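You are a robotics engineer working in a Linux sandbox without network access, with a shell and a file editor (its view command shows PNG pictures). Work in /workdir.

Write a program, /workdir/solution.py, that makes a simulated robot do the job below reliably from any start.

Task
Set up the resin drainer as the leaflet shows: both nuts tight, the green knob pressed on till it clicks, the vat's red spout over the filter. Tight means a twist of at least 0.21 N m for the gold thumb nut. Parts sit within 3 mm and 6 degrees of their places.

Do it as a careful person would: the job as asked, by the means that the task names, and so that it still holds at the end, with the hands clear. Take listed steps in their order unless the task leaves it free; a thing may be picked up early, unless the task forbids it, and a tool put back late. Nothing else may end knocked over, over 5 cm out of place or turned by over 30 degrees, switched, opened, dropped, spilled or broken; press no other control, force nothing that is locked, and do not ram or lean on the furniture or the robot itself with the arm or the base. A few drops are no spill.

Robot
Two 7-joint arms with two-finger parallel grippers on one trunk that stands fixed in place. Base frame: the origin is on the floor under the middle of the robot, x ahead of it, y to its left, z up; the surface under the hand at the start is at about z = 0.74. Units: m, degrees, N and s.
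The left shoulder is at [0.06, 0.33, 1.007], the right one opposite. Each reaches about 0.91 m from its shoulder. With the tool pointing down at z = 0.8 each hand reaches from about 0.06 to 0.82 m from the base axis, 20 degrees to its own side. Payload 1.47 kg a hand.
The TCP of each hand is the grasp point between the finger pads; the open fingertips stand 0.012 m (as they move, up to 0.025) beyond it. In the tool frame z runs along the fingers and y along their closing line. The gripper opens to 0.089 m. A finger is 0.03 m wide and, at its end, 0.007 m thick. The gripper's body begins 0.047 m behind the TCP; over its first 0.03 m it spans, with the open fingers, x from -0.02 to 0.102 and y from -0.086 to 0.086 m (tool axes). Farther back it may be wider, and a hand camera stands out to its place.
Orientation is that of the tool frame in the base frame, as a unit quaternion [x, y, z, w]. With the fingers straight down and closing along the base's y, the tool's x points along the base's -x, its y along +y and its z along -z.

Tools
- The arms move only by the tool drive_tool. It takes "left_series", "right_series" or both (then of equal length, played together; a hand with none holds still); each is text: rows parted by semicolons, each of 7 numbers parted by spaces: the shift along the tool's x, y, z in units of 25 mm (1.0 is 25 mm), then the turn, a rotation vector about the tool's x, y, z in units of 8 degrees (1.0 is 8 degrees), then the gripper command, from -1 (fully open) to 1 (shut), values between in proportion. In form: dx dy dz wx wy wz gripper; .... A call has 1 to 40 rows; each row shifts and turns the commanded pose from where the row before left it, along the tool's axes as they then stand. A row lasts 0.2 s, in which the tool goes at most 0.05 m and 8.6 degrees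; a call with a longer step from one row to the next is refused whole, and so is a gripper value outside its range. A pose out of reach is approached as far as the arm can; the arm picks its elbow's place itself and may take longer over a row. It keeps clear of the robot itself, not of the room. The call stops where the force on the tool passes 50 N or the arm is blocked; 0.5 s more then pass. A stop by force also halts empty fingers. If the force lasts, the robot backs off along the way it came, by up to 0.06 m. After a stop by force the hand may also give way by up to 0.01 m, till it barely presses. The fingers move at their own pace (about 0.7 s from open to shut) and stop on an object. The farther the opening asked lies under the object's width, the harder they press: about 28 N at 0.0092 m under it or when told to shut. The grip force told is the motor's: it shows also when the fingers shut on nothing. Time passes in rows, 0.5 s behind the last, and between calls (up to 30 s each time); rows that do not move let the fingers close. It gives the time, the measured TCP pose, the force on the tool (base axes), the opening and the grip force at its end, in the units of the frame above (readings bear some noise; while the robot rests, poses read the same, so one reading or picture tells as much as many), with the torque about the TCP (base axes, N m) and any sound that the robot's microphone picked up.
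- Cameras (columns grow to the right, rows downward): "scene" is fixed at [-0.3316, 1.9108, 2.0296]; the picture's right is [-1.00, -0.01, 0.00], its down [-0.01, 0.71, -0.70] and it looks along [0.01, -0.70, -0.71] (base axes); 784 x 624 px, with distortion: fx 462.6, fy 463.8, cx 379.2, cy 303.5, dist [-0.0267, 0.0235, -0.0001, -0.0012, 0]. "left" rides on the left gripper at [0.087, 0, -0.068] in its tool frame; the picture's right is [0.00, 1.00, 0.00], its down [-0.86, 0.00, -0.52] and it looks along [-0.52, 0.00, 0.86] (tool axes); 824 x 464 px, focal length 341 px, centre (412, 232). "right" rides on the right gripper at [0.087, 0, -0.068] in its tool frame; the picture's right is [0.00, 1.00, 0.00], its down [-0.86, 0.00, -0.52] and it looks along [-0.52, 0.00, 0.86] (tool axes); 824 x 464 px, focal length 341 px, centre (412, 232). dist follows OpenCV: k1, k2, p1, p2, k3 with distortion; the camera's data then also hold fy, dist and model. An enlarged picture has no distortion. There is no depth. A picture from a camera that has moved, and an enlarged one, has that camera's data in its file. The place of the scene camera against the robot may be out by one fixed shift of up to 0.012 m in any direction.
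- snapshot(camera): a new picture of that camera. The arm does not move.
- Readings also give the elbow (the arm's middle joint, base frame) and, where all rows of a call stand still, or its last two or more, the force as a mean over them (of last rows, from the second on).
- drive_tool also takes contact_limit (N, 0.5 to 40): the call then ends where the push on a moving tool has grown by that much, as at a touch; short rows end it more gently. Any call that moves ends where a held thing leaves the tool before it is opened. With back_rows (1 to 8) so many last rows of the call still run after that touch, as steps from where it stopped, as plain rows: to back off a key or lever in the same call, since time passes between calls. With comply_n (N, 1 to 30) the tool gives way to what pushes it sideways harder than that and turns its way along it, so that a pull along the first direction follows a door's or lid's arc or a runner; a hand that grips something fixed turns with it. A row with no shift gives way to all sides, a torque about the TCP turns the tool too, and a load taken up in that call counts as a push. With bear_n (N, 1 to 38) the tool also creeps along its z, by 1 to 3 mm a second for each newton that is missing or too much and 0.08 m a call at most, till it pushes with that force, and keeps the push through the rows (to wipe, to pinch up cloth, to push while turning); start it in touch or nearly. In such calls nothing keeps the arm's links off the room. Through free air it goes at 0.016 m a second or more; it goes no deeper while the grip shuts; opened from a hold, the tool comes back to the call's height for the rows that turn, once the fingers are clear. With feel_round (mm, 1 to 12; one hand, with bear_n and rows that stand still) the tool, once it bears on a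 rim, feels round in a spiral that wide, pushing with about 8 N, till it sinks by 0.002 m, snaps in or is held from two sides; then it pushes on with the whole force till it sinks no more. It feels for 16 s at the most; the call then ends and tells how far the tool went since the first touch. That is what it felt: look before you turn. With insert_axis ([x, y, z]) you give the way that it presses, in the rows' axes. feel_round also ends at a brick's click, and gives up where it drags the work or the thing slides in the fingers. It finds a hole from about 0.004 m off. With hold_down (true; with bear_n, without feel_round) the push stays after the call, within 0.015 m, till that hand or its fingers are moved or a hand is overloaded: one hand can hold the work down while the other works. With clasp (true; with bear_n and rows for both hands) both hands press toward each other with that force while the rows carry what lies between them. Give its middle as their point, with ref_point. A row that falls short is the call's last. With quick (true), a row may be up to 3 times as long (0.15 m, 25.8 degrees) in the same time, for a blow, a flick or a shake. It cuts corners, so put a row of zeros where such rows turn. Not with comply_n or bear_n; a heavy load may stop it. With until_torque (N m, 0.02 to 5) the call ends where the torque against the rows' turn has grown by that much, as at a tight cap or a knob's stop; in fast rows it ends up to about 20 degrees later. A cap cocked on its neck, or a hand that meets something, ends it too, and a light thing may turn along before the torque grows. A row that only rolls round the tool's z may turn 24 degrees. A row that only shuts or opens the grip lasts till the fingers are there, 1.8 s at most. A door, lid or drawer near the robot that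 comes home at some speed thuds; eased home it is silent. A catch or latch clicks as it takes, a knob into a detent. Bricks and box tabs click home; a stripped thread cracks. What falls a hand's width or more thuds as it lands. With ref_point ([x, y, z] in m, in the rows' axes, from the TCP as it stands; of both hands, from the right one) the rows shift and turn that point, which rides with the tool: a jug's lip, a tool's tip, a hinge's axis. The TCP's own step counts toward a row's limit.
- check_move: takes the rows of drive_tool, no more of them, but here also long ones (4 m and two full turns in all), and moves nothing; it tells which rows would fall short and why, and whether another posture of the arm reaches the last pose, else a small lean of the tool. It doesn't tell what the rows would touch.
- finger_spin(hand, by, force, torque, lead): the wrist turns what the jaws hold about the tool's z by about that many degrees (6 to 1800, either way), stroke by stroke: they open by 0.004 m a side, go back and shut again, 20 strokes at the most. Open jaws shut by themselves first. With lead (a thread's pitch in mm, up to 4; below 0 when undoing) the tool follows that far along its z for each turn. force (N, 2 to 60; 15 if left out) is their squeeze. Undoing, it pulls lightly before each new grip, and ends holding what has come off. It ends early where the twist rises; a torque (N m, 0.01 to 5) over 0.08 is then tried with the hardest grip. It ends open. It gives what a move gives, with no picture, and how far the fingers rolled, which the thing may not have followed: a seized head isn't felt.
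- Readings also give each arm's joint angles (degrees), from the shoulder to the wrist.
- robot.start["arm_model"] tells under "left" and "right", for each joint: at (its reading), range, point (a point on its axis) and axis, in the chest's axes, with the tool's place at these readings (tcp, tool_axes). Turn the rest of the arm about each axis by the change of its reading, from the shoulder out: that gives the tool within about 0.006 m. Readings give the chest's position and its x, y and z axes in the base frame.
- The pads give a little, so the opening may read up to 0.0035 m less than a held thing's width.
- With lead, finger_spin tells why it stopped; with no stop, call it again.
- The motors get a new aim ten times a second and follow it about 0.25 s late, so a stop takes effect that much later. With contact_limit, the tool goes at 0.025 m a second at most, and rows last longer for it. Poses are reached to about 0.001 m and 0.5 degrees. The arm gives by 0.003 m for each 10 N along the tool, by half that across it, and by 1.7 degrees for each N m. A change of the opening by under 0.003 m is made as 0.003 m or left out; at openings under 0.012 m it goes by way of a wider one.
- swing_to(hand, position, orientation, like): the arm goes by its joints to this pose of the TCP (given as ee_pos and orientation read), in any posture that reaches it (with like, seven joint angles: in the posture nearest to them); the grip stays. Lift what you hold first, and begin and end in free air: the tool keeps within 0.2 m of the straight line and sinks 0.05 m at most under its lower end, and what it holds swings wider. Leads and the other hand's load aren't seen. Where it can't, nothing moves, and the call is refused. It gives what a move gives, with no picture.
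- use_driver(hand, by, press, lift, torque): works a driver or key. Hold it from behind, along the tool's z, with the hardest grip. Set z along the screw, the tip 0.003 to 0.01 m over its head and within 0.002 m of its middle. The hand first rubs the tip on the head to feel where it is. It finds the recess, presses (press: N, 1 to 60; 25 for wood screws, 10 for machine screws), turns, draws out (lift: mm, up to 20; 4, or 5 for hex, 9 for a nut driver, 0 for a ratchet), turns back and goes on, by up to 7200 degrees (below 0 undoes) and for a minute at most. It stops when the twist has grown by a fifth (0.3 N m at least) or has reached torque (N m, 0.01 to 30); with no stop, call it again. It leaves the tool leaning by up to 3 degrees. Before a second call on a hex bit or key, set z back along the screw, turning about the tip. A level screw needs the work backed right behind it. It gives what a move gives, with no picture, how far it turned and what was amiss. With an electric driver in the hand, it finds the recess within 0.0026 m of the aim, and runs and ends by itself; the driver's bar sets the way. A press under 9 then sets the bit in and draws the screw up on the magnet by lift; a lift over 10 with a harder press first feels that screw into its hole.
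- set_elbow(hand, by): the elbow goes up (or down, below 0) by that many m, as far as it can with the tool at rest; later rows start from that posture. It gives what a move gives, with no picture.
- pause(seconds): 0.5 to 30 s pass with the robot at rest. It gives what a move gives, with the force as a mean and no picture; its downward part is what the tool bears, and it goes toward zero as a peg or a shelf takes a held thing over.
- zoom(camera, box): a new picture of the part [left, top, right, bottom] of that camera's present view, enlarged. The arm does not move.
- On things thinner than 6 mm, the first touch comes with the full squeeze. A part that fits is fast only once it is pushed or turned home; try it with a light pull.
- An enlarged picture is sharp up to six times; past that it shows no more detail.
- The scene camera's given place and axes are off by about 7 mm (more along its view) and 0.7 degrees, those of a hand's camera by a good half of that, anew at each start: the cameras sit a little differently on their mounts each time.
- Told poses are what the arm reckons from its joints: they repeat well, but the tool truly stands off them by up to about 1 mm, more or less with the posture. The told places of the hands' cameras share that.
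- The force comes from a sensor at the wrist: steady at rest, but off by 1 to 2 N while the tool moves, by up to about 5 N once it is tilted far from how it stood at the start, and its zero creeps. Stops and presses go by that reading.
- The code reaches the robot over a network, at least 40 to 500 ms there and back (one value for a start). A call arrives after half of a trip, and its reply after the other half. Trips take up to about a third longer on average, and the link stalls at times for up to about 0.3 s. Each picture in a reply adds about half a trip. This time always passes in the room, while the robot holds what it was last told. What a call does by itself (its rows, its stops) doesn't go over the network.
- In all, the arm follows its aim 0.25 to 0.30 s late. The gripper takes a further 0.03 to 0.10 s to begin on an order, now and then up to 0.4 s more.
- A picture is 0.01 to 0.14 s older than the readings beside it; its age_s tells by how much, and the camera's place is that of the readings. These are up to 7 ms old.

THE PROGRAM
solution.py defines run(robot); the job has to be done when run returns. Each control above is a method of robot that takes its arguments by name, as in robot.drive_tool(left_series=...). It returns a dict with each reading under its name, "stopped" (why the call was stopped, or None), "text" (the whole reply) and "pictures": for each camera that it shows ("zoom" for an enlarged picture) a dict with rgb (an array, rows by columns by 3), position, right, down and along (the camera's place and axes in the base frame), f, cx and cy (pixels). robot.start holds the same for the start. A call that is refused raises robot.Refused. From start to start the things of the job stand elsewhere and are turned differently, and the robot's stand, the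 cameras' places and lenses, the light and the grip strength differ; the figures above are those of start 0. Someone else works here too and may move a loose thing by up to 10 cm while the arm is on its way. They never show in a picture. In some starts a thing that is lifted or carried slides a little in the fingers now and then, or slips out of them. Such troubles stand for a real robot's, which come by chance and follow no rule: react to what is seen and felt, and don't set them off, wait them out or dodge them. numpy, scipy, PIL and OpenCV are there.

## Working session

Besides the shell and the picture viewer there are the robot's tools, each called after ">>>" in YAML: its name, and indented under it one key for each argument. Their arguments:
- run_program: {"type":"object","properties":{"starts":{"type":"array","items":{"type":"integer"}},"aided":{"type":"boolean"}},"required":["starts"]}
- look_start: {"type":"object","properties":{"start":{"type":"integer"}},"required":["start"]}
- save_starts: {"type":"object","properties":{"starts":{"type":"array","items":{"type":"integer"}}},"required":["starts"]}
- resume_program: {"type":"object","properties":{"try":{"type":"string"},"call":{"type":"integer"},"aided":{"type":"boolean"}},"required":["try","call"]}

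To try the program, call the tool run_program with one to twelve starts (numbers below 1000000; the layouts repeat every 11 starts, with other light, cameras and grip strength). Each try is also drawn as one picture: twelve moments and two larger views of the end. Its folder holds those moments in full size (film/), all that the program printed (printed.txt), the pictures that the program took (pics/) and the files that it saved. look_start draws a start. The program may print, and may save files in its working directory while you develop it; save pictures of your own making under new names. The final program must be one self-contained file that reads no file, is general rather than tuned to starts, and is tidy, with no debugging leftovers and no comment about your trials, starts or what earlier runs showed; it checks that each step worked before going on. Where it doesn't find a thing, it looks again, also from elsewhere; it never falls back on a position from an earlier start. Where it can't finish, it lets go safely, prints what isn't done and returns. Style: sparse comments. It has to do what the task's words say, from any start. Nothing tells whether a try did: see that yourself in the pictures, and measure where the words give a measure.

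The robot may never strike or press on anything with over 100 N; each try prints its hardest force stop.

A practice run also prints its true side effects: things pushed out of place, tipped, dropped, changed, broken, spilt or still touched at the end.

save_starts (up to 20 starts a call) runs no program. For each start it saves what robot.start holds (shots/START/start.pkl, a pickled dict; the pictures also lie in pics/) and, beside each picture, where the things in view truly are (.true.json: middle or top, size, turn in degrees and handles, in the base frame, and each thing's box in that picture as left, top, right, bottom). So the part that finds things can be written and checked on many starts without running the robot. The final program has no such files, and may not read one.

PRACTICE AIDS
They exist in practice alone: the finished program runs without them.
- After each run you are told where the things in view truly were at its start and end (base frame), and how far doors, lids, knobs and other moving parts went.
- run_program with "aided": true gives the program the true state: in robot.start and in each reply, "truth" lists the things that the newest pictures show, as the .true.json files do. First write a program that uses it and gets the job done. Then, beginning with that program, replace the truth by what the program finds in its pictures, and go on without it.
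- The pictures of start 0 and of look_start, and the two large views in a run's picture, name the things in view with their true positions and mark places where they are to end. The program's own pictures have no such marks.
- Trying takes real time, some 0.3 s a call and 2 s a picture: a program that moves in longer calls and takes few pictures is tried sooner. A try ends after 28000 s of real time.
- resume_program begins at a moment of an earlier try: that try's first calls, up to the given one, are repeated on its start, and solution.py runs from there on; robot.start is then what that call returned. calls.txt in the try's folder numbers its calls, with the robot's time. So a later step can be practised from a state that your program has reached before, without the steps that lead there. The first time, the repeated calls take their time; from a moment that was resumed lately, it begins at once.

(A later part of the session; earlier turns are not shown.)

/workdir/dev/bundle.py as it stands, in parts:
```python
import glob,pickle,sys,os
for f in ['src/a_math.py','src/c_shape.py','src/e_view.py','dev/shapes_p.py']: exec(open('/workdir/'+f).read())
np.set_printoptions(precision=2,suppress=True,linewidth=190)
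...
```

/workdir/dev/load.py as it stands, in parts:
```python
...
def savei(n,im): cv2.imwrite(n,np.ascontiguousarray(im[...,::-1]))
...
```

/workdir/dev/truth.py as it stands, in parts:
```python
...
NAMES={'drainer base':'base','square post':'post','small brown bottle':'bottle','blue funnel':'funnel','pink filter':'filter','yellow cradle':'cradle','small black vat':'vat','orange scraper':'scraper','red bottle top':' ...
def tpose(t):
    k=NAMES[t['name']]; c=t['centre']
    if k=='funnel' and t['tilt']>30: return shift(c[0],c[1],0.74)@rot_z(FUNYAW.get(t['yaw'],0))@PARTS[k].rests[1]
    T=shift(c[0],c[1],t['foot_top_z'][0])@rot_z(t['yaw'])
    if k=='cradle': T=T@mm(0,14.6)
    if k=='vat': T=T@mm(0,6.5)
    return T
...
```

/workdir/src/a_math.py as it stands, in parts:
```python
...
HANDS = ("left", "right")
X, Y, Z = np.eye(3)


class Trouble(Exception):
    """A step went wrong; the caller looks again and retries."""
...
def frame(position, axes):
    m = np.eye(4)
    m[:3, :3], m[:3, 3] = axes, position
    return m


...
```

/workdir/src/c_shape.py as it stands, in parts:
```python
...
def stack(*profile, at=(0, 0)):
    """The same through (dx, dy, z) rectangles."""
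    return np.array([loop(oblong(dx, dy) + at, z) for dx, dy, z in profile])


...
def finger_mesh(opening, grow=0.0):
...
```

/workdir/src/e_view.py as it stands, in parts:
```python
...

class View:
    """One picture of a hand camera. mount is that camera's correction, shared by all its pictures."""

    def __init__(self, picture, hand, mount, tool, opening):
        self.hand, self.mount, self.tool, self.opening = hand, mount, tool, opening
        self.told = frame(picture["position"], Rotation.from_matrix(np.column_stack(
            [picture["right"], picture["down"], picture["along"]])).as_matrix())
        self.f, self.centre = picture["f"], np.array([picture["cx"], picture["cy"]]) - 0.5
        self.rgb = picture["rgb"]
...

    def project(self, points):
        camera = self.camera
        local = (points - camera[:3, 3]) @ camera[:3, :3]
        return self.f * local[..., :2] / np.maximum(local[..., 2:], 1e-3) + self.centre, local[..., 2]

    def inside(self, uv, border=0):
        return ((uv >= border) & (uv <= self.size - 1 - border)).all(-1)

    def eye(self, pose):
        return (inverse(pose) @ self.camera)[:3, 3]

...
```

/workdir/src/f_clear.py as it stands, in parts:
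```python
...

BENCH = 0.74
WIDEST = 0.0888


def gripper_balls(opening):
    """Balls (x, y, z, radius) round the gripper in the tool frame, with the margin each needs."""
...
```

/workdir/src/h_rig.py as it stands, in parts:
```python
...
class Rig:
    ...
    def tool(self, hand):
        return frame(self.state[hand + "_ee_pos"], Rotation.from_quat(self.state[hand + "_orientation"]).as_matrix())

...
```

```bash
cd /workdir; cat src/g_plan.py src/h_rig.py; cat dev/load.py dev/build.py dev/truth.py
```

```text
# ---------------------------------------------------------------- planning

HOME = np.array([15.0, -25.0, 0.0, 120.0, 0.0, 80.0, 0.0])


class Stroke:
    """A straight move to or from a working pose, with the jaws' opening and what they hold."""

    def __init__(self, world=(0, 0, 0), back=0.0, opening=WIDEST, load=None, cost=0.0):
        self.world, self.back, self.opening, self.load, self.cost = np.array(world, float), back, opening, load, cost

    def poses(self, working, share):
        return shift(*self.world * share) @ working @ shift(0, 0, -self.back * share)

    def shares(self, step):
        return np.linspace(0, 1, int((np.linalg.norm(self.world) + self.back) / step) + 2)


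class Way:
    """How one hand comes to a working pose and leaves it."""

    def __init__(self, hand, index, pose, come, go, joints, cost, blockers):
        self.hand, self.index, self.pose, self.come, self.go = hand, index, pose, come, go
        self.joints, self.cost, self.blockers = joints, cost, blockers
        self.grip = None


def load_balls(name, in_hand):
    return np.column_stack([apply(in_hand, part(name).skin), np.full(len(part(name).skin), 0.002)])


class Planner:
    """Plans for one hand among the things as they stand now."""

    def __init__(self, rig, hand, room, poses):
        self.hand, self.chain, self.now = hand, rig.chain[hand], rig.joints(hand)
        self.things = {name: Obstacle(part(name).solids, pose) for name, pose in poses.items()}
        self.things["room"] = Obstacle(room)
        self.trunk = trunk(rig.chain.values())
        links = rig.chain[other(hand)].links(rig.joints(other(hand)))
        self.mate = np.concatenate([arm_balls(links), carried(links[3], gripper_balls(WIDEST)[::3])])

    def gaps(self, balls, skip=()):
        return {name: thing.gaps(balls) for name, thing in self.things.items() if name not in skip}

    def own_gap(self, arm, hand):
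        """Gap of an arm and its hand to the rest of the robot."""
        both = np.concatenate([arm[:, 1:], hand], 1)
        return np.minimum.reduce([self.trunk.gaps(both), ball_gaps(both, self.mate) - 0.02,
                                  ball_gaps(hand, arm[:, :5])])

    def hand_gaps(self, poses, stroke, work, touched):
        """Gaps of the gripper and its load along a stroke; the fingers may reach round the work."""
        along = np.stack([stroke.poses(poses, share) for share in stroke.shares(0.012)], 1)
        balls = gripper_balls(stroke.opening)
        gaps = self.gaps(carried(along, balls).reshape(len(poses), -1, 4), [work])
        if stroke.load is not None:
            swept = carried(along[:, ::2], stroke.load).reshape(len(poses), -1, 4)
            for name, gap in self.gaps(swept, ["room", work, *touched]).items():
                gaps[name] = np.minimum(gaps[name], gap)
        elif work in self.things:
            gaps[work] = self.things[work].gaps(carried(along, balls).reshape(len(poses), -1, 4)) + 0.0075
        return gaps

    def posture_cost(self, q, travel):
        elbow = self.chain.links(q)[1][:, 2, 3] - self.chain.shoulder[2]
        return (np.maximum(0, 30 - self.chain.room(q)) / 25 + np.maximum(0, 55 - q[:, 3]) / 30
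                + np.maximum(0, 0.1 - elbow) * 4 + np.abs(q - HOME)[:, :6].sum(1) / 700
                + travel * np.abs(q - self.now).max(1) / 250)

    def way(self, poses, come, go, work=None, touched=(), movable=(), travel=1.0, costs=0.0):
        """The best way to one of the poses, or None. Things in movable may stand in it, at a price."""
        def price(gaps):
            total = np.zeros(len(next(iter(gaps.values()))))
            for name, gap in gaps.items():
                total += np.where(gap < 0, 4.0 if name in movable else np.inf, 0)
            near = [gap for name, gap in gaps.items() if name not in ("room", work, *touched)]
            return total + np.clip(1 - np.min(near, axis=0, initial=1) / 0.015, 0, 1)

        index = np.flatnonzero(np.linalg.norm(poses[:, :3, 3] - self.chain.shoulder, axis=1) < 0.91)
        if not len(index):
            return None
        inward, outward = (self.hand_gaps(poses[index], stroke, work, touched) for stroke in (come, go))
        gaps = {name: np.minimum(inward.get(name, 1), outward.get(name, 1)) for name in {*inward, *outward}}
        cost = price(gaps) + (np.zeros(len(poses)) + costs)[index]
        free = np.flatnonzero(np.isfinite(cost))
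        if not len(free):
            return None
        k, q = self.chain.solve(poses[index[free]], step=7.0, margin=10.0)
        k = free[k]
        cost = cost[k] + self.posture_cost(q, travel)
        order = np.argsort(cost)
        for batch in np.split(order, [40, 200, 800, 2400])[:4]:
            if not len(batch):
                break
            working, total = poses[index[k[batch]]], cost[batch]
            arms, ends, sound = [], [], np.ones(len(batch), bool)
            for stroke in (come, go):
                at = q[batch]
                for share in stroke.shares(0.03):
                    at, left = self.chain.follow(at, stroke.poses(working, share), 3 if share else 0)
                    links = self.chain.links(at)
                    arms.append(arm_balls(links))
                    sound &= (left < 5e-4) & (self.chain.room(at) > 8) & (at[:, 3] > 29)
                    sound &= self.own_gap(arms[-1], carried(links[3], gripper_balls(stroke.opening)[:14])) > 0.005
                ends.append(at)
            arm_gaps = {name: gap - 0.004 for name, gap in self.gaps(np.concatenate(arms, 1)).items()}
            total = np.where(sound, total + price(arm_gaps), np.inf)
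            best = total.argmin()
            if np.isfinite(total[best]):
                j = k[batch[best]]
                blockers = {name for name in movable if name in gaps and min(gaps[name][j], arm_gaps[name][best]) < 0}
                return Way(self.hand, index[j], working[best], come, go, ends[0][best],
                           total[best] + come.cost + go.cost, blockers)
        return None

    def clearance(self, q, opening, load):
        """Least gap of the whole arm at each posture."""
        links = self.chain.links(q)
        arm, balls = arm_balls(links), gripper_balls(opening)
        hand = carried(links[3], balls if load is None else np.concatenate([balls, load[::2]]))
        own = self.own_gap(arm, np.concatenate([hand[:, :14], hand[:, 14::6]], 1))
        return np.minimum(np.min(list(self.gaps(np.concatenate([arm, hand], 1)).values()), axis=0), own + 0.02)

    def route(self, goal, opening, load, seed=0):
        """Postures that lead to goal along free straight lines in joint space, or None."""
        ends = np.array([self.now, goal])
        end_tools, end_gaps = self.chain.tool(ends), self.clearance(ends, opening, load)

        def free(a, b):
            q = a + (b - a) * np.linspace(0, 1, int(np.linalg.norm(b - a) / 1.2) + 2)[:, None]
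            for some in (q[::8], q):
                tools = self.chain.tool(some)[:, :3, 3]
                away = np.linalg.norm(tools[:, None] - end_tools[:, :3, 3], axis=2)
                needed = np.minimum(0.028, (np.minimum(end_gaps, 0.012) - 0.002 + 0.15 * away).min(1))
                if (self.clearance(some, opening, load) < needed).any():
                    return False
            return True

        rng, nodes, known = np.random.default_rng(seed), ends, {}
        for attempt in range(7):
            if attempt:
                more = self.detours(ends, end_tools, attempt, rng)
                nodes = np.concatenate([nodes, more[self.clearance(more, opening, load) > 0.028]])
            length = np.abs(nodes[:, None] - nodes).max(2) + 0.3 * np.linalg.norm(nodes[:, None] - nodes, axis=2) + 45
            for _ in range(40):
                for (i, j), good in known.items():
                    length[i, j] = length[j, i] = length[i, j] if good else np.inf
                before = dijkstra(length, indices=1, return_predecessors=True)[1]
                if before[0] < 0:
                    break
                path = [0]
                while path[-1] != 1:
                    path.append(before[path[-1]])
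                for leg in zip(path, path[1:]):
                    if leg not in known:
                        known[leg] = free(*nodes[list(leg)])
                    if not known[leg]:
                        break
                else:
                    return nodes[path[1:]]
        return None

    def detours(self, ends, tools, attempt, rng):
        """Postures to go by: the ends raised and drawn in, then more and more scattered ones."""
        share = rng.random((12 * attempt, 1))
        q = np.concatenate([np.repeat(ends, 8, axis=0), ends[0] * (1 - share) + ends[1] * share])
        q[16:] += rng.normal(0, 8 * (attempt - 1), q[16:].shape)
        start = self.chain.tool(q)
        inward = unit((self.chain.shoulder - start[:, :3, 3]) * [1, 1, 0])
        step = inward * rng.uniform(0, 0.07 * attempt, (len(q), 1)) + Z * rng.uniform(0.03, 0.2, (len(q), 1))
        step[16:, 2] = np.maximum(0, BENCH + rng.uniform(0.25, 0.5, len(q) - 16) - start[16:, 2, 3])
        for share in np.linspace(0.25, 1, 4):
            q = self.chain.follow(q, shift(*step.T * share) @ start, 2)[0]
        return q[(self.chain.room(q) > 10) & (q[:, 3] > 35)]
# ---------------------------------------------------------------- the robot

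class Rig:
    """The robot's calls, in terms of poses."""

    def __init__(self, robot):
        self.robot, self.state = robot, dict(robot.start)
        chest = frame(self.state["chest position"], np.array(self.state["chest axes"]).T)
        self.chain = {hand: Chain(self.state["arm_model"][hand], chest) for hand in HANDS}
        self.mount = {hand: np.eye(4) for hand in HANDS}
        self.asked = {hand: self.opening(hand) for hand in HANDS}

    def call(self, name, **arguments):
        try:
            reply = getattr(self.robot, name)(**arguments)
        except self.robot.Refused as refusal:
            raise Trouble(f"{name} was refused: {refusal}") from None
        self.state.update(reply)
        return reply

    def tool(self, hand):
        return frame(self.state[hand + "_ee_pos"], Rotation.from_quat(self.state[hand + "_orientation"]).as_matrix())

    def joints(self, hand):
        return np.array(self.state[hand + "_joint angles"], float)

    def opening(self, hand):
        return float(self.state[hand + "_opening"])

    def force(self, hand):
        return np.array(self.state[hand + "_ft_force"], float)

    def view(self, hand, picture):
        return View(picture, hand, self.mount[hand], self.tool(hand), self.opening(hand))

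    def snapshot(self, hand):
        return self.view(hand, self.call("snapshot", camera=hand)["pictures"][hand])

    def zoom(self, hand, box):
        return self.view(hand, self.call("zoom", camera=hand, box=[int(v) for v in box])["pictures"]["zoom"])

    def rows(self, hand, steps, **options):
        """Play (shift, turn) steps, given along the tool's axes."""
        grip = np.clip(1 - 2 * self.asked[hand] / WIDEST, -1, 1)
        text = ";".join(" ".join(f"{v:.4f}" for v in (*step[:3] / 0.025, *np.degrees(step[3:]) / 8, grip))
                        for step in np.asarray(steps, float))
        return self.call("drive_tool", **{hand + "_series": text}, **options)

    def drive(self, hand, *goals, speed=0.1, rest=0, **options):
        """Straight lines through the goals."""
        here, steps = self.tool(hand), []
        for goal in goals:
            turn = turn_between(here, goal)
            count = int(max(apart(here, goal) / (0.2 * speed), np.degrees(np.linalg.norm(turn)) / 5)) + 1
            for k in range(count):
                along = blend(here, goal, k / count)[:3, :3].T @ (goal[:3, 3] - here[:3, 3])
                steps.append(np.concatenate([along, turn]) / count)
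            here = goal
        steps += [np.zeros(6)] * rest
        for first in range(0, len(steps), 40):
            reply = self.rows(hand, steps[first:first + 40], **options)
            if reply["stopped"]:
                break
        return reply

    def jaws(self, hand, opening):
        self.asked[hand] = min(opening, WIDEST)
        return self.rows(hand, np.zeros((1, 6)))

    def swing(self, hand, goal):
        """To a posture, in legs short enough for the arm to keep to the line in joint space."""
        chain, start = self.chain[hand], self.joints(hand)
        path = chain.tool(start + (goal - start) * np.linspace(0, 1, 21)[:, None])[:, :3, 3]
        line = path[0] + (path[-1] - path[0]) * np.linspace(0, 1, 21)[:, None]
        if np.linalg.norm(path - line, axis=1).max() > 0.14 or path[:, 2].min() < min(path[[0, -1], 2]) - 0.03:
            self.swing(hand, (start + goal) / 2)
            return self.swing(hand, goal)
        pose = chain.tool(goal)
        reply = self.call("swing_to", hand=hand, position=pose[:3, 3].tolist(), like=goal.tolist(),
                          orientation=Rotation.from_matrix(pose[:3, :3]).as_quat().tolist())
        if reply["stopped"]:
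            raise Trouble(f"the {hand} arm stopped: {reply['stopped']}")
        return reply
import glob,sys,pickle,time
for _f in sorted(glob.glob('/workdir/src/[a-y]_*.py')): exec(compile(open(_f).read(),_f,'exec'))
np.set_printoptions(precision=3,suppress=True,linewidth=170)
def savei(n,im): cv2.imwrite(n,np.ascontiguousarray(im[...,::-1]))
def start(s): return pickle.load(open(f'/workdir/shots/{s}/start.pkl','rb'))
exec(open('/workdir/dev/truth.py').read())
def lview(f,mount=None):
    d=pickle.load(open(f,'rb')); t=d['told']
    return View(dict(rgb=d['rgb'],position=t[:3,3],right=t[:3,0],down=t[:3,1],along=t[:3,2],f=d['f'],cx=d['centre'][0]+.5,cy=d['centre'][1]+.5),d['hand'],d['mount'] if mount is None else mount,d['tool'],d['opening'])
def overlay(v,bodies,box=None,k=3,gain=1.4):
    box=box or (0,0,824,464); im=cv2.resize(np.clip(v.rgb[box[1]:box[3],box[0]:box[2]]*gain,0,255).astype('u1'),None,fx=k,fy=k,interpolation=cv2.INTER_CUBIC)
    for i,(m,p) in enumerate(bodies):
        o=Outline(v,m,p,bodies[:i]+bodies[i+1:],700)
        for u in (v.project(apply(p,o.local))[0]-box[:2]+.5)*k-.5: cv2.circle(im,(int(round(u[0])),int(round(u[1]))),0 if k<2 else 1,(255,255,0) if i%2 else (0,255,255),-1)
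    return im
import glob,sys
parts=[open(f).read() for f in sorted(glob.glob('/workdir/src/[a-y]_*.py'))]
parts+=[open(f).read() for f in sys.argv[1:]]
open('/workdir/solution.py','w').write('\n\n'.join(p.rstrip('\n')+'\n' for p in parts))
import json,pickle
NAMES={'drainer base':'base','square post':'post','small brown bottle':'bottle','blue funnel':'funnel','pink filter':'filter','yellow cradle':'cradle','small black vat':'vat','orange scraper':'scraper','red bottle top':'cap','wooden spindle':'spindle','short paper roll':'roll','gold thumb nut':'nut','green knob':'knob','wooden parts block':'block','leaflet':'leaflet'}
def tpose(t):
    k=NAMES[t['name']]; c=t['centre']
    if k=='funnel' and t['tilt']>30: return shift(c[0],c[1],0.74)@rot_z(FUNYAW.get(t['yaw'],0))@PARTS[k].rests[1]
    T=shift(c[0],c[1],t['foot_top_z'][0])@rot_z(t['yaw'])
    if k=='cradle': T=T@mm(0,14.6)
    if k=='vat': T=T@mm(0,6.5)
    return T
FUNYAW={162.0:65,34.0:25}
def truth(s):
    out={}
    for ss in (s%11,s%11+11):
        for c in ['scene','left','right']:
            try: L=json.load(open(f'/workdir/shots/{ss}/pics/000_{c}.true.json'))['things']
            except FileNotFoundError: continue
            for t in L: out[(t['name'],tuple(t['centre']))]=t
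    res={}
    for t in out.values():
        k=NAMES[t['name']]
        if k in('post','nut'): k+='2' if k+'1' in res else '1'
        res[k]=tpose(t)
    return res
```

```bash
cd /workdir; cat dev/exp0.py; cat dev/mont.py; cat solution.py | tail -60; ls runs/011_start0 runs/011_start0/pics
```

```text
import pickle,time
from PIL import Image
np.set_printoptions(precision=2,suppress=True,linewidth=200)
LOG=open('log.txt','a')
def log(*a): print(*a,file=LOG,flush=True)
def keep(name,v):
    Image.fromarray(v.rgb).save(name+'.png')
    pickle.dump(dict(rgb=v.rgb,told=v.told,f=v.f,centre=v.centre,hand=v.hand,tool=v.tool,opening=v.opening,mount=v.mount.copy()),open(name+'.pkl','wb'))
def seats(B):
    c=B@mm(0,40,176)
    return {'scraper':B@mm(*SLOT,14),'cap':B@mm(*PEG,14),'spindle':B@mm(*SPINDLE_RING,14),'bottle':B@mm(*BOTTLE_RING,14),'funnel':B@mm(*BOTTLE_RING,96),'roll':B@mm(*SPINDLE_RING,30),
    'knob':B@mm(*SPINDLE_RING,142),'filter':B@mm(*BOTTLE_RING,124),'post1':B@mm(*SOCKETS[0],14),'post2':B@mm(*SOCKETS[1],14),'cradle':c,'nut1':c@mm(-92,0,7.3),'nut2':c@mm(92,0,7.3),'vat':c@RAMP@mm(0,70,0)}
DEPTH=dict(scraper=28,cap=10,spindle=16,bottle=12,funnel=18,roll=127,knob=13,filter=27,post=22,cradle=22,nut=14,vat=25)
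class Lab:
    def __init__(s,robot):
        s.rig=Rig(robot)
        for h in HANDS: s.rig.mount[h][:]=MOUNT0[h]
        P={}
        for k,v in POSE0.items():
            n=k[:-1]+(str(int(k[-1])+1) if k[:-1] in('post','nut') else '')
            P[n]=v.copy()
        P['leaflet']=shift(0.9,-0.37,0.74)@rot_z(-90)
        s.P=P; s.room=[box(820,1500,700,740,(620,0)),box(100,2000,0,2000,(1065,0)),box(2000,100,0,2000,(600,-710))]
        s.S=seats(P['base']); s.load={h:None for h in HANDS}
    def pl(s,h,**more): return Planner(s.rig,h,s.room,{**s.P,**more})
    def travel(s,h,q):
        r=s.pl(h).route(q,s.rig.opening(h),s.load[h])
        for x in r:
            t=s.rig.state['clock']; q0=s.rig.joints(h); s.rig.swing(h,x); log('  swing',h,np.abs(x-q0).max().round(),round(s.rig.state['clock']-t,1),np.abs(s.rig.joints(h)-x).max().round(1))
    def park(s,h):
        sg=1 if h=='left' else -1
        w=s.pl(h).way((shift(0.36,sg*0.36,1.12)@hand_down(-sg*30))[None],Stroke(),Stroke()); s.travel(h,w.joints)
    def pick(s,h,n,gi=0,lift=0.05):
        p=part(n); g=p.grips[gi]; turns=rot_z(np.arange(p.symmetry)*360/p.symmetry); op=min(g.width+0.016,WIDEST)
        w=s.pl(h).way(s.P[n]@turns@g.pose,Stroke(back=0.07,opening=op),Stroke((0,0,lift),opening=g.width,load=load_balls(n,inverse(g.pose))),n,['block'] if kind(n) in('post','scraper') else [])
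        s.travel(h,w.joints); s.rig.jaws(h,op); keep(n+'_pre',s.rig.snapshot(h))
        s.rig.drive(h,w.pose@shift(0,0,-0.002),contact_limit=10); s.say(h,'near',w.pose)
        s.rig.drive(h,w.pose); s.say(h,'at',w.pose)
        s.rig.jaws(h,max(0,g.width-0.015)); s.say(h,'shut',w.pose)
        s.inhand=inverse(s.rig.tool(h))@s.P[n]@turns[w.index]; s.g=g
        s.rig.drive(h,shift(0,0,lift)@s.rig.tool(h),speed=0.06); s.say(h,'lifted',w.pose)
        del s.P[n]; s.load[h]=load_balls(n,s.inhand); keep(n+'_held',s.rig.snapshot(h))
    def over(s,h,n,above=0.008):
        p=part(n); turns=rot_z(np.arange(p.symmetry)*360/p.symmetry); g=s.g
        w=s.pl(h,**{n:s.S[n]}).way(s.S[n]@turns@inverse(s.inhand),Stroke((0,0,DEPTH[kind(n)]/1000+0.015),opening=g.width,load=s.load[h]),Stroke(back=0.06,opening=min(g.width+0.01,WIDEST)),n,list(s.P))
        s.travel(h,w.joints); s.rig.drive(h,shift(0,0,DEPTH[kind(n)]/1000+above)@w.pose); s.say(h,'over',w.pose); keep(n+'_over',s.rig.snapshot(h))
        s.w=w; return w.pose
    def leave(s,h,n):
        s.rig.jaws(h,s.g.width+0.01); s.say(h,'opened',s.w.pose); s.rig.drive(h,s.rig.tool(h)@shift(0,0,-0.06)); s.load[h]=None; s.P[n]=s.S[n]; keep(n+'_done',s.rig.snapshot(h))
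    def say(s,h,tag,ref):
        r=s.rig; t=r.tool(h); txt=[l for l in r.state['text'].split('\n') if not l.startswith(('left_','right_','chest','clock','left j','right j','stopped in'))]
        log(tag,'t',r.state['clock'],'d',(t[:3,3]-ref[:3,3])*1000,'a',round(np.degrees(np.linalg.norm(turn_between(t,ref))),2),'F',r.force(h),'M',r.state[h+'_moment'],'w',r.opening(h),r.state[h+'_grasp_force'],(r.state['stopped'] or '')[:90],'|',' '.join(txt)[:330])
    def close(s,h,tag,pt,half=0.04):
        v=s.rig.snapshot(h); keep(tag,v); uv,z=v.project(np.array(pt)[None]); k=max(69,half*1.78*v.f/z[0]); u=np.clip(uv[0],[k,k*.563],[824-k,464-k*.563])
        keep(tag+'_z',s.rig.zoom(h,[u[0]-k,u[1]-k*.563,u[0]+k,u[1]+k*.563]))
    def choose(s,n):
        p=part(n); turns=rot_z(np.arange(p.symmetry)*360/p.symmetry); best=(np.inf,)
        for h in HANDS:
            a=s.pl(h); b=s.pl(h,**{n:s.S[n]})
            for i,g in enumerate(p.grips):
                if g.cost>best[0]: continue
                ld=load_balls(n,inverse(g.pose))
                w=a.way(s.P[n]@turns@g.pose,Stroke(back=0.07,opening=min(g.width+0.016,WIDEST)),Stroke((0,0,0.05),opening=g.width,load=ld),n,['block'] if kind(n) in('post','scraper') else [],travel=0)
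                v=w and b.way(s.S[n]@turns@g.pose,Stroke((0,0,DEPTH[kind(n)]/1000+0.015),opening=g.width,load=ld),Stroke(back=0.06,opening=min(g.width+0.01,WIDEST)),n,list(s.P),travel=0)
                if v and w.cost+v.cost+g.cost<best[0]: best=(w.cost+v.cost+g.cost,h,i)
        log('choose',n,best); return best[1:]
import sys
from PIL import Image, ImageDraw
def mont(files,out,cols=3,w=550,crop=None):
    ims=[]
    for f in files:
        im=Image.open(f).convert('RGB')
        if crop: im=im.crop(crop)
        im=im.resize((w,int(im.size[1]*w/im.size[0])),Image.LANCZOS)
        ImageDraw.Draw(im).text((3,3),f.split('/')[-1][:-4],fill=(255,255,0)); ims.append(im)
    h=max(i.size[1] for i in ims)
    m=Image.new('RGB',(w*cols,h*((len(ims)+cols-1)//cols)))
    for i,im in enumerate(ims): m.paste(im,(w*(i%cols),h*(i//cols)))
    m.save(out)
if __name__=='__main__':
    crop=None; a=sys.argv[1:]
    if a[0]=='sq': crop=(180,0,644,464); a=a[1:]
    mont(a[2:],'/tmp/m.png',int(a[0]),int(a[1]),crop)
        grip = np.clip(1 - 2 * self.asked[hand] / WIDEST, -1, 1)
        text = ";".join(" ".join(f"{v:.4f}" for v in (*step[:3] / 0.025, *np.degrees(step[3:]) / 8, grip))
                        for step in np.asarray(steps, float))
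        return self.call("drive_tool", **{hand + "_series": text}, **options)

    def drive(self, hand, *goals, speed=0.1, rest=0, **options):
        """Straight lines through the goals."""
        here, steps = self.tool(hand), []
        for goal in goals:
            turn = turn_between(here, goal)
            count = int(max(apart(here, goal) / (0.2 * speed), np.degrees(np.linalg.norm(turn)) / 5)) + 1
            for k in range(count):
                along = blend(here, goal, k / count)[:3, :3].T @ (goal[:3, 3] - here[:3, 3])
                steps.append(np.concatenate([along, turn]) / count)
            here = goal
        steps += [np.zeros(6)] * rest
        for first in range(0, len(steps), 40):
            reply = self.rows(hand, steps[first:first + 40], **options)
            if reply["stopped"]:
                break
        return reply

    def jaws(self, hand, opening):
        self.asked[hand] = min(opening, WIDEST)
        return self.rows(hand, np.zeros((1, 6)))

    def swing(self, hand, goal):
        """To a posture, in legs short enough for the arm to keep to the line in joint space."""
        chain, start = self.chain[hand], self.joints(hand)
        path = chain.tool(start + (goal - start) * np.linspace(0, 1, 21)[:, None])[:, :3, 3]
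        line = path[0] + (path[-1] - path[0]) * np.linspace(0, 1, 21)[:, None]
        if np.linalg.norm(path - line, axis=1).max() > 0.14 or path[:, 2].min() < min(path[[0, -1], 2]) - 0.03:
            self.swing(hand, (start + goal) / 2)
            return self.swing(hand, goal)
        pose = chain.tool(goal)
        reply = self.call("swing_to", hand=hand, position=pose[:3, 3].tolist(), like=goal.tolist(),
                          orientation=Rotation.from_matrix(pose[:3, :3]).as_quat().tolist())
        if reply["stopped"]:
            raise Trouble(f"the {hand} arm stopped: {reply['stopped']}")
        return reply


import pickle,time
def run(robot):
    rig=Rig(robot); out=[]; t0=time.time()
    room=[box(820,1500,700,950,(620,0)),box(100,2000,0,2000,(1065,0)),box(2000,100,0,2000,(600,-600)),box(300,800,700,1020,(900,-400))]
    def keep(h,pic): out.append(dict(pic=pic,hand=h,state={k:v for k,v in rig.state.items() if k not in('pictures','text','arm_model')}))
    for h in HANDS: keep(h,robot.start['pictures'][h])
    plan=[('left',(0.44,0.36,1.10),(0,),-15),('right',(0.40,-0.25,1.10),(0,),-15),('right',(0.60,-0.38,1.10),(90,-90),-25),('right',(0.74,-0.17,1.11),(180,),-35),('right',(0.36,-0.33,1.12),(180,150,210,120,240),0),
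          ('left',(0.60,0.10,1.10),(90,-90),-25),('left',(0.77,0.30,1.10),(180,),-38)]
    for h,p,yaws,pitch in plan:
        pl=Planner(rig,h,room,{})
        w=pl.way(shift(*p)@hand_down(np.array(yaws),pitch),Stroke(),Stroke())
        r=w and pl.route(w.joints,WIDEST,None)
        if r is None: print('no',h,p,w is None); continue
        q0=rig.joints(h); t=rig.state['clock']
        for q in r: rig.swing(h,q)
        keep(h,rig.call('snapshot',camera=h)['pictures'][h])
    pickle.dump(dict(views=out,start={k:v for k,v in robot.start.items() if k!='pictures'}),open('survey.pkl','wb'))
    print(time.strftime('%H:%M:%S',time.gmtime(t0)),round(time.time()-t0))
runs/011_start0:
calls.txt
film
film.png
pics
printed.txt
solution.py
survey.pkl

runs/011_start0/pics:
000_left.json
000_left.png
000_right.json
000_right.png
000_scene.json
000_scene.png
002_left.json
002_left.png
004_right.json
004_right.png
007_right.json
007_right.png
009_right.json
009_right.png
012_right.json
012_right.png
015_left.json
015_left.png
018_left.json
018_left.png
```

```bash
cd /workdir; cat > /tmp/t.py <<'E'
exec(open('/workdir/dev/load.py').read())
d=pickle.load(open('runs/011_start0/survey.pkl','rb'))
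ims=[v['pic']['rgb'] for v in d['views']]
print([ (v['hand'], len(v['state'].get('truth',[]))) for v in d['views']])
print(d['views'][3]['state']['truth'])
ims=[cv2.resize(i,None,fx=0.8,fy=0.8,interpolation=cv2.INTER_AREA) for i in ims]
savei('/tmp/m.png',np.vstack([np.hstack(ims[i:i+3]) for i in (0,3,6)]))
E
python3 /tmp/t.py | cut -c1-2500
```

```text
[('left', 16), ('right', 16), ('left', 16), ('right', 15), ('right', 16), ('right', 16), ('right', 14), ('left', 14), ('left', 14)]
[{'name': 'drainer base', 'centre': [0.581, -0.031, 0.761], 'size': [0.28, 0.16, 0.042], 'yaw': -170.0, 'tilt': 0, 'foot_top_z': [0.74, 0.782]}, {'name': 'square post', 'centre': [0.686, 0.344, 0.837], 'size': [0.02, 0.02, 0.183], 'yaw': -85.0, 'tilt': 0, 'foot_top_z': [0.746, 0.929]}, {'name': 'square post', 'centre': [0.692, 0.279, 0.837], 'size': [0.02, 0.02, 0.183], 'yaw': -85.0, 'tilt': 0, 'foot_top_z': [0.746, 0.929]}, {'name': 'small brown bottle', 'centre': [0.667, 0.438, 0.79], 'size': [0.054, 0.054, 0.1], 'yaw': 94.0, 'tilt': 0, 'foot_top_z': [0.74, 0.84]}, {'name': 'blue funnel', 'centre': [0.833, 0.351, 0.767], 'size': [0.06, 0.06, 0.055], 'yaw': -92.0, 'tilt': 0, 'foot_top_z': [0.74, 0.795]}, {'name': 'pink filter', 'centre': [0.45, 0.399, 0.759], 'size': [0.06, 0.06, 0.038], 'yaw': -104.0, 'tilt': 0, 'foot_top_z': [0.74, 0.778]}, {'name': 'yellow cradle', 'centre': [0.48, -0.299, 0.769], 'size': [0.214, 0.119, 0.059], 'yaw': 39.0, 'tilt': 0, 'foot_top_z': [0.74, 0.799]}, {'name': 'small black vat', 'centre': [0.694, -0.259, 0.754], 'size': [0.092, 0.153, 0.028], 'yaw': 3.0, 'tilt': 0, 'foot_top_z': [0.74, 0.768]}, {'name': 'orange scraper', 'centre': [0.628, 0.15, 0.808], 'size': [0.013, 0.05, 0.124], 'yaw': -85.0, 'tilt': 2, 'foot_top_z': [0.746, 0.87]}, {'name': 'red bottle top',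 'centre': [0.914, 0.29, 0.749], 'size': [0.033, 0.033, 0.019], 'yaw': 10.0, 'tilt': 0, 'foot_top_z': [0.74, 0.759]}, {'name': 'wooden spindle', 'centre': [0.493, 0.109, 0.812], 'size': [0.032, 0.032, 0.143], 'yaw': 172.0, 'tilt': 0, 'foot_top_z': [0.74, 0.883]}, {'name': 'short paper roll', 'centre': [0.468, 0.274, 0.795], 'size': [0.058, 0.058, 0.11], 'yaw': -84.0, 'tilt': 0, 'foot_top_z': [0.74, 0.85]}, {'name': 'gold thumb nut', 'centre': [0.704, -0.437, 0.747], 'size': [0.028, 0.028, 0.015], 'yaw': 164.0, 'tilt': 0, 'foot_top_z': [0.74, 0.755]}, {'name': 'green knob', 'centre': [0.803, -0.052, 0.749], 'size': [0.042, 0.042, 0.019], 'yaw': 52.0, 'tilt': 0, 'foot_top_z': [0.74, 0.759]}, {'name': 'wooden parts block', 'centre': [0.649, 0.25, 0.757], 'size': [0.25, 0.15, 0.034], 'yaw': -85.0, 'tilt': 0, 'foot_top_z': [0.74, 0.774]}]
```

View /tmp/m.png

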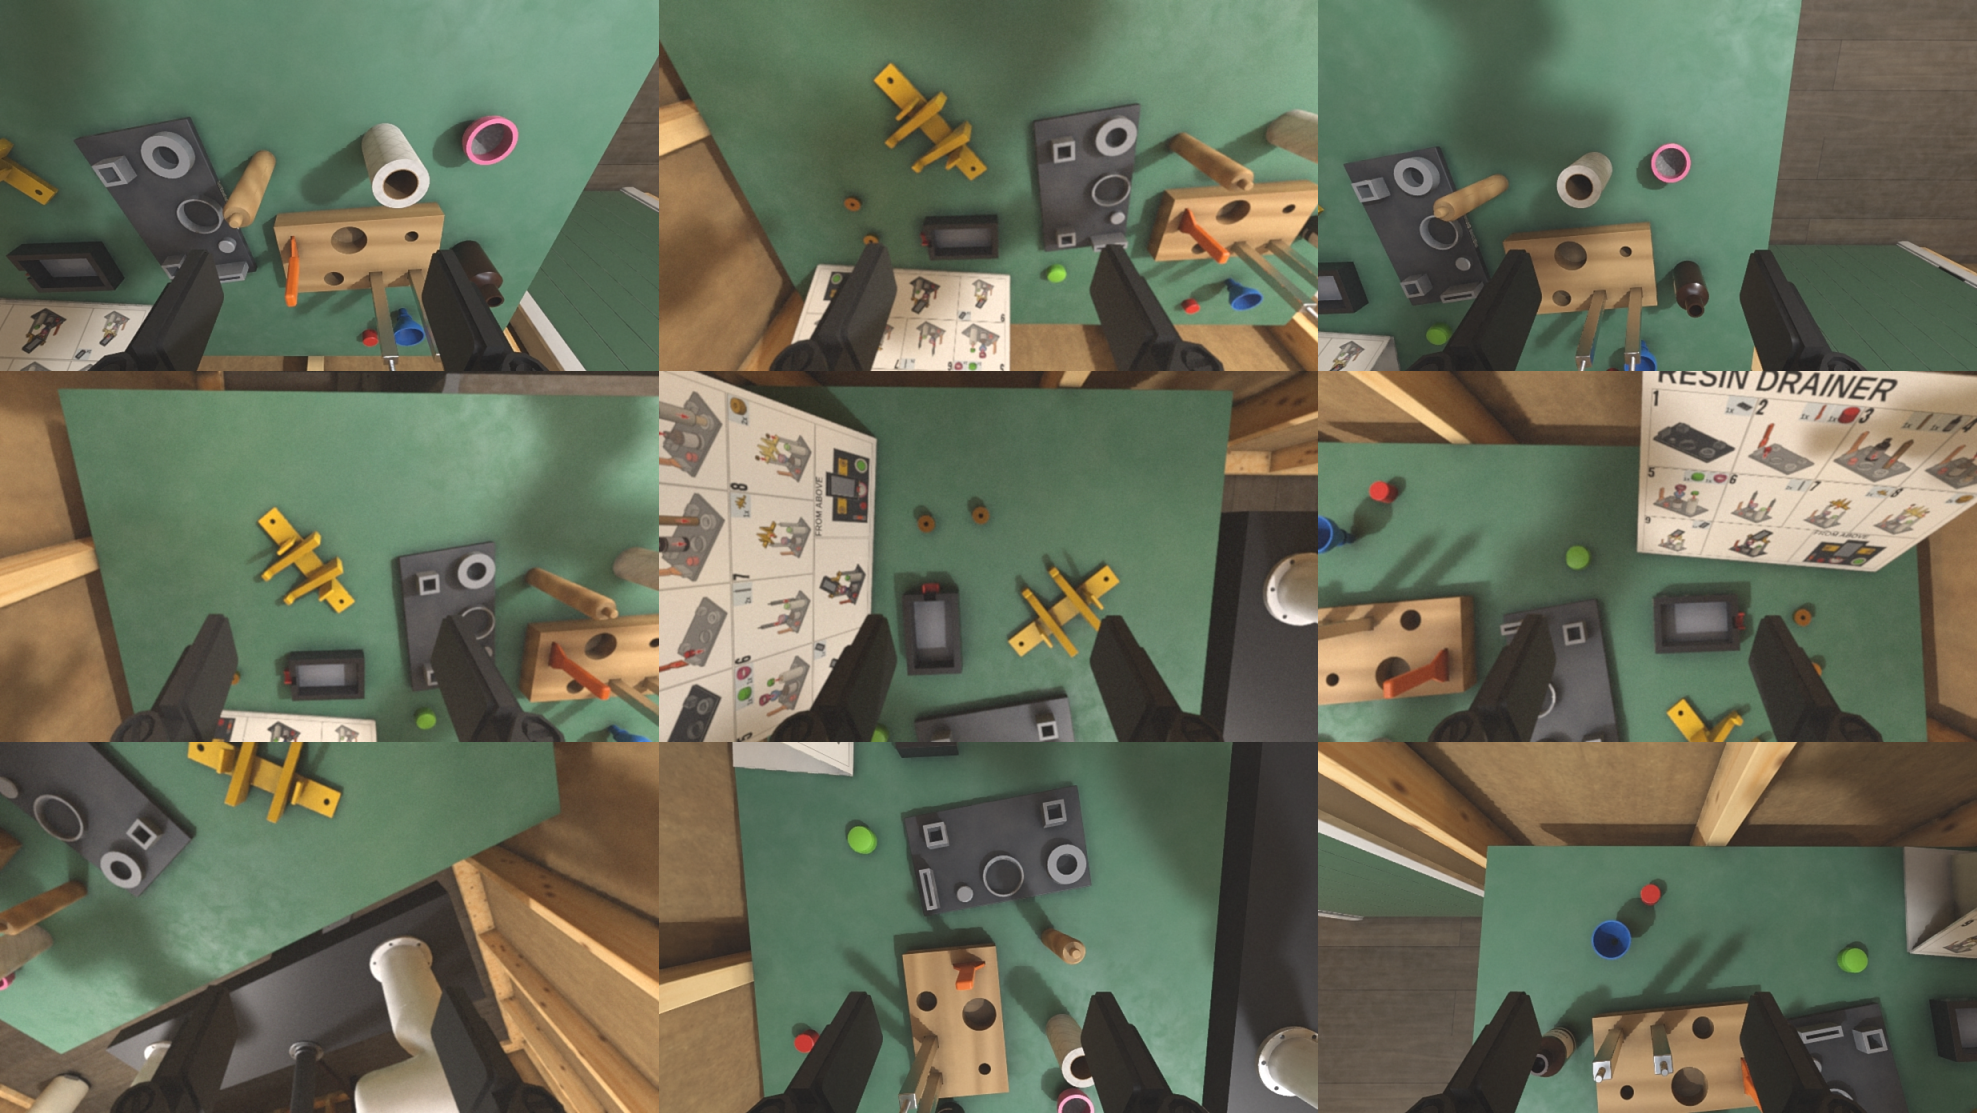

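```bash
cd /workdir; python3 - <<'E'
import re
s=open('src/e_view.py').read()
old=s[s.index('class View:'):s.index('    def project')]
new='''# Each colour is a stretch in (log R/G, log B/G), counted from the bench's green.
HUES = {"bench": ((-0.08, -0.04), (0.05, 0.04)), "blue": ((-0.1, 0.45), (-0.2, 0.9)),
        "lime": ((-0.05, -0.38), (-0.12, -0.9)), "pink": ((0.58, 0.32), (1.0, 0.48)),
        "red": ((0.8, 0.13), (1.5, 0.05)), "orange": ((0.8, -0.1), (0.95, -0.7)),
        "yellow": ((0.45, -0.5), (0.48, -1.2)), "wood": ((0.42, -0.08), (0.58, -0.24)),
        "grey": ((0.26, 0.2), (0.4, 0.08))}


def hue_table():
    grid = np.stack(np.meshgrid(*[np.arange(-100, 100) / 50] * 2, indexing="ij"), -1)
    likeness = {}
    for name, ends in HUES.items():
        a, b = np.array(ends)
        share = np.clip((grid - a) @ (b - a) / ((b - a) ** 2).sum(), 0, 1)[..., None]
        likeness[name] = np.exp(-np.linalg.norm(grid - a - share * (b - a), axis=-1) / 0.03)
    total = sum(likeness.values())
    return {name: (value / total).astype(np.float32).ravel() for name, value in likeness.items()}


HUE_TABLE = hue_table()


class Lens:
    """What is learnt about a hand camera: how it truly sits, and how it renders the bench."""

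    def __init__(self):
        self.mount, self.green = np.eye(4), None


class View:
    """One picture of a hand camera."""

    def __init__(self, picture, lens, tool, opening):
        self.lens, self.tool, self.opening = lens, tool, opening
        self.told = frame(picture["position"], Rotation.from_matrix(np.column_stack(
            [picture["right"], picture["down"], picture["along"]])).as_matrix())
        self.f, self.centre = picture["f"], np.array([picture["cx"], picture["cy"]]) - 0.5
        self.rgb = picture["rgb"]
        self.size = np.array(self.rgb.shape[1::-1])
        smooth = cv2.GaussianBlur(self.rgb.astype(np.float32), (0, 0), 0.8)
        tone = np.sqrt(smooth + 8.0)
        self.tone = 2.0 * tone - 1.3 * tone.mean(2, keepdims=True)
        self.fingers = finger_mesh(opening, 1.5)
        logs = np.log(cv2.GaussianBlur(smooth, (0, 0), 0.8) + 6.0)
        if lens.green is None:
            uv = self.project(np.mgrid[0.25:1:40j, -0.45:0.45:40j, BENCH:BENCH:1j].reshape(3, -1).T)[0]
            seen = logs[tuple(uv[self.inside(uv)].astype(int).T[::-1])]
            greenness = seen[:, 1] - seen[:, 0]
            lens.green = np.median(seen[greenness > np.percentile(greenness, 50)], axis=0)
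        logs -= lens.green
        cell = np.clip((logs[..., ::2] - logs[..., 1:2]) * 50 + 100.5, 0, 199).astype(np.uint16)
        self.hue, self.light = cell[..., 0] * 200 + cell[..., 1], logs[..., 1].astype(np.float16)

    @property
    def camera(self):
        return self.told @ self.lens.mount

    def colour(self, names):
        """How much each pixel looks like one of the colours."""
        def lighter(level):
            return np.clip((self.light.astype(np.float32) - level) / 0.2 + 0.5, 0, 1)

        hues = {name: HUE_TABLE[name][self.hue] for name in names if name in HUES}
        if "black" in names:
            hues["black"] = (1 - lighter(-0.65)) * (1 - HUE_TABLE["bench"][self.hue])
        if "white" in names:
            hues["white"] = lighter(-0.15) * HUE_TABLE["grey"][self.hue]
        return np.minimum(sum(hues.values()), 1)

'''
s=s.replace(old,new)
open('src/e_view.py','w').write(s)
s=open('src/f_clear.py').read().replace('BENCH = 0.74\nWIDEST = 0.0888\n\n\n','')
open('src/f_clear.py','w').write(s)
s=open('src/a_math.py').read().replace('X, Y, Z = np.eye(3)\n','X, Y, Z = np.eye(3)\nBENCH = 0.74\nWIDEST = 0.0888\n')
open('src/a_math.py','w').write(s)
s=open('src/h_rig.py').read().replace('self.mount = {hand: np.eye(4) for hand in HANDS}','self.lens = {hand: Lens() for hand in HANDS}').replace('View(picture, hand, self.mount[hand], self.tool(hand)','View(picture, self.lens[hand], self.tool(hand)')
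open('src/h_rig.py','w').write(s)
E
cat >> dev/load.py <<'E'
def tposes(L):
    res={}
    for t in L:
        k=NAMES[t['name']]
        if k in('post','nut'): k+='2' if k+'1' in res else '1'
        res[k]=tpose(t)
    return res
def survey(s,run='011'):
    d=pickle.load(open(f'/workdir/runs/{run}_start{s}/survey.pkl','rb')); lens={h:Lens() for h in HANDS}; vs=[]; seen={}
    for v in d['views']:
        h=v['hand']; st=v['state']
        vs.append(View(v['pic'],lens[h],frame(st[h+'_ee_pos'],Rotation.from_quat(st[h+'_orientation']).as_matrix()),st[h+'_opening'])); vs[-1].hand=h
        for t in st.get('truth',[]): seen[(t['name'],tuple(np.round(np.array(t['centre'])*50)))]=t
    return vs,tposes(seen.values())
CC=dict(bench=(0,90,0),blue=(0,0,255),lime=(120,255,0),pink=(255,100,255),red=(255,0,0),orange=(255,128,0),yellow=(255,255,0),wood=(170,120,70),grey=(128,128,128))
def classes(v):
    im=sum(v.colour([n])[...,None]*np.array(c) for n,c in CC.items())
    k=v.colour(['black'])[...,None]; w=v.colour(['white'])[...,None]
    return (im*(1-k)*(1-w)+255*w).astype('u1')
E
cat > /tmp/t.py <<'E'
exec(open('/workdir/dev/load.py').read())
rows=[]
for s in range(11):
    vs,T=survey(s); print(s,len(T),[np.exp(v.lens.green).round() for v in vs[:2]], set(round(t[2,3],3) for t in T.values()))
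    ims=[]
    for v in (vs[4],vs[7]): ims+=[v.rgb,classes(v)]
    rows.append(np.hstack([cv2.resize(i,None,fx=0.6,fy=0.6,interpolation=cv2.INTER_AREA) for i in ims]))
savei('/tmp/m.png',np.vstack(rows[:6]));savei('/tmp/m2.png',np.vstack(rows[6:]))
E
python3 /tmp/t.py
```

```text
0 17 [array([ 89., 117.,  96.], dtype=float32), array([101., 129., 102.], dtype=float32)] {np.float64(0.74), np.float64(0.746)}
1 16 [array([ 95., 129., 106.], dtype=float32), array([ 83., 109.,  88.], dtype=float32)] {np.float64(0.74), np.float64(0.746), np.float64(0.748)}
2 17 [array([100., 134., 114.], dtype=float32), array([ 97., 127., 105.], dtype=float32)] {np.float64(0.74), np.float64(0.746)}
3 17 [array([ 88., 110.,  87.], dtype=float32), array([ 88., 112.,  87.], dtype=float32)] {np.float64(0.74), np.float64(0.746)}
4 17 [array([ 78., 108.,  92.], dtype=float32), array([ 87., 114.,  90.], dtype=float32)] {np.float64(0.74), np.float64(0.746)}
5 17 [array([ 93., 127., 106.], dtype=float32), array([106., 141., 117.], dtype=float32)] {np.float64(0.74), np.float64(0.746)}
6 17 [array([ 83., 114.,  96.], dtype=float32), array([106., 139., 113.], dtype=float32)] {np.float64(0.74), np.float64(0.746)}
7 17 [array([ 95., 134., 116.], dtype=float32), array([ 86., 116.,  97.], dtype=float32)] {np.float64(0.74), np.float64(0.746), np.float64(0.748)}
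8 17 [array([ 83., 118., 103.], dtype=float32), array([72., 96., 79.], dtype=float32)] {np.float64(0.74), np.float64(0.746)}
9 17 [array([ 92., 117.,  95.], dtype=float32), array([ 88., 118.,  98.], dtype=float32)] {np.float64(0.74), np.float64(0.746)}
10 17 [array([76., 98., 77.], dtype=float32), array([ 94., 121.,  94.], dtype=float32)] {np.float64(0.74), np.float64(0.746)}
```

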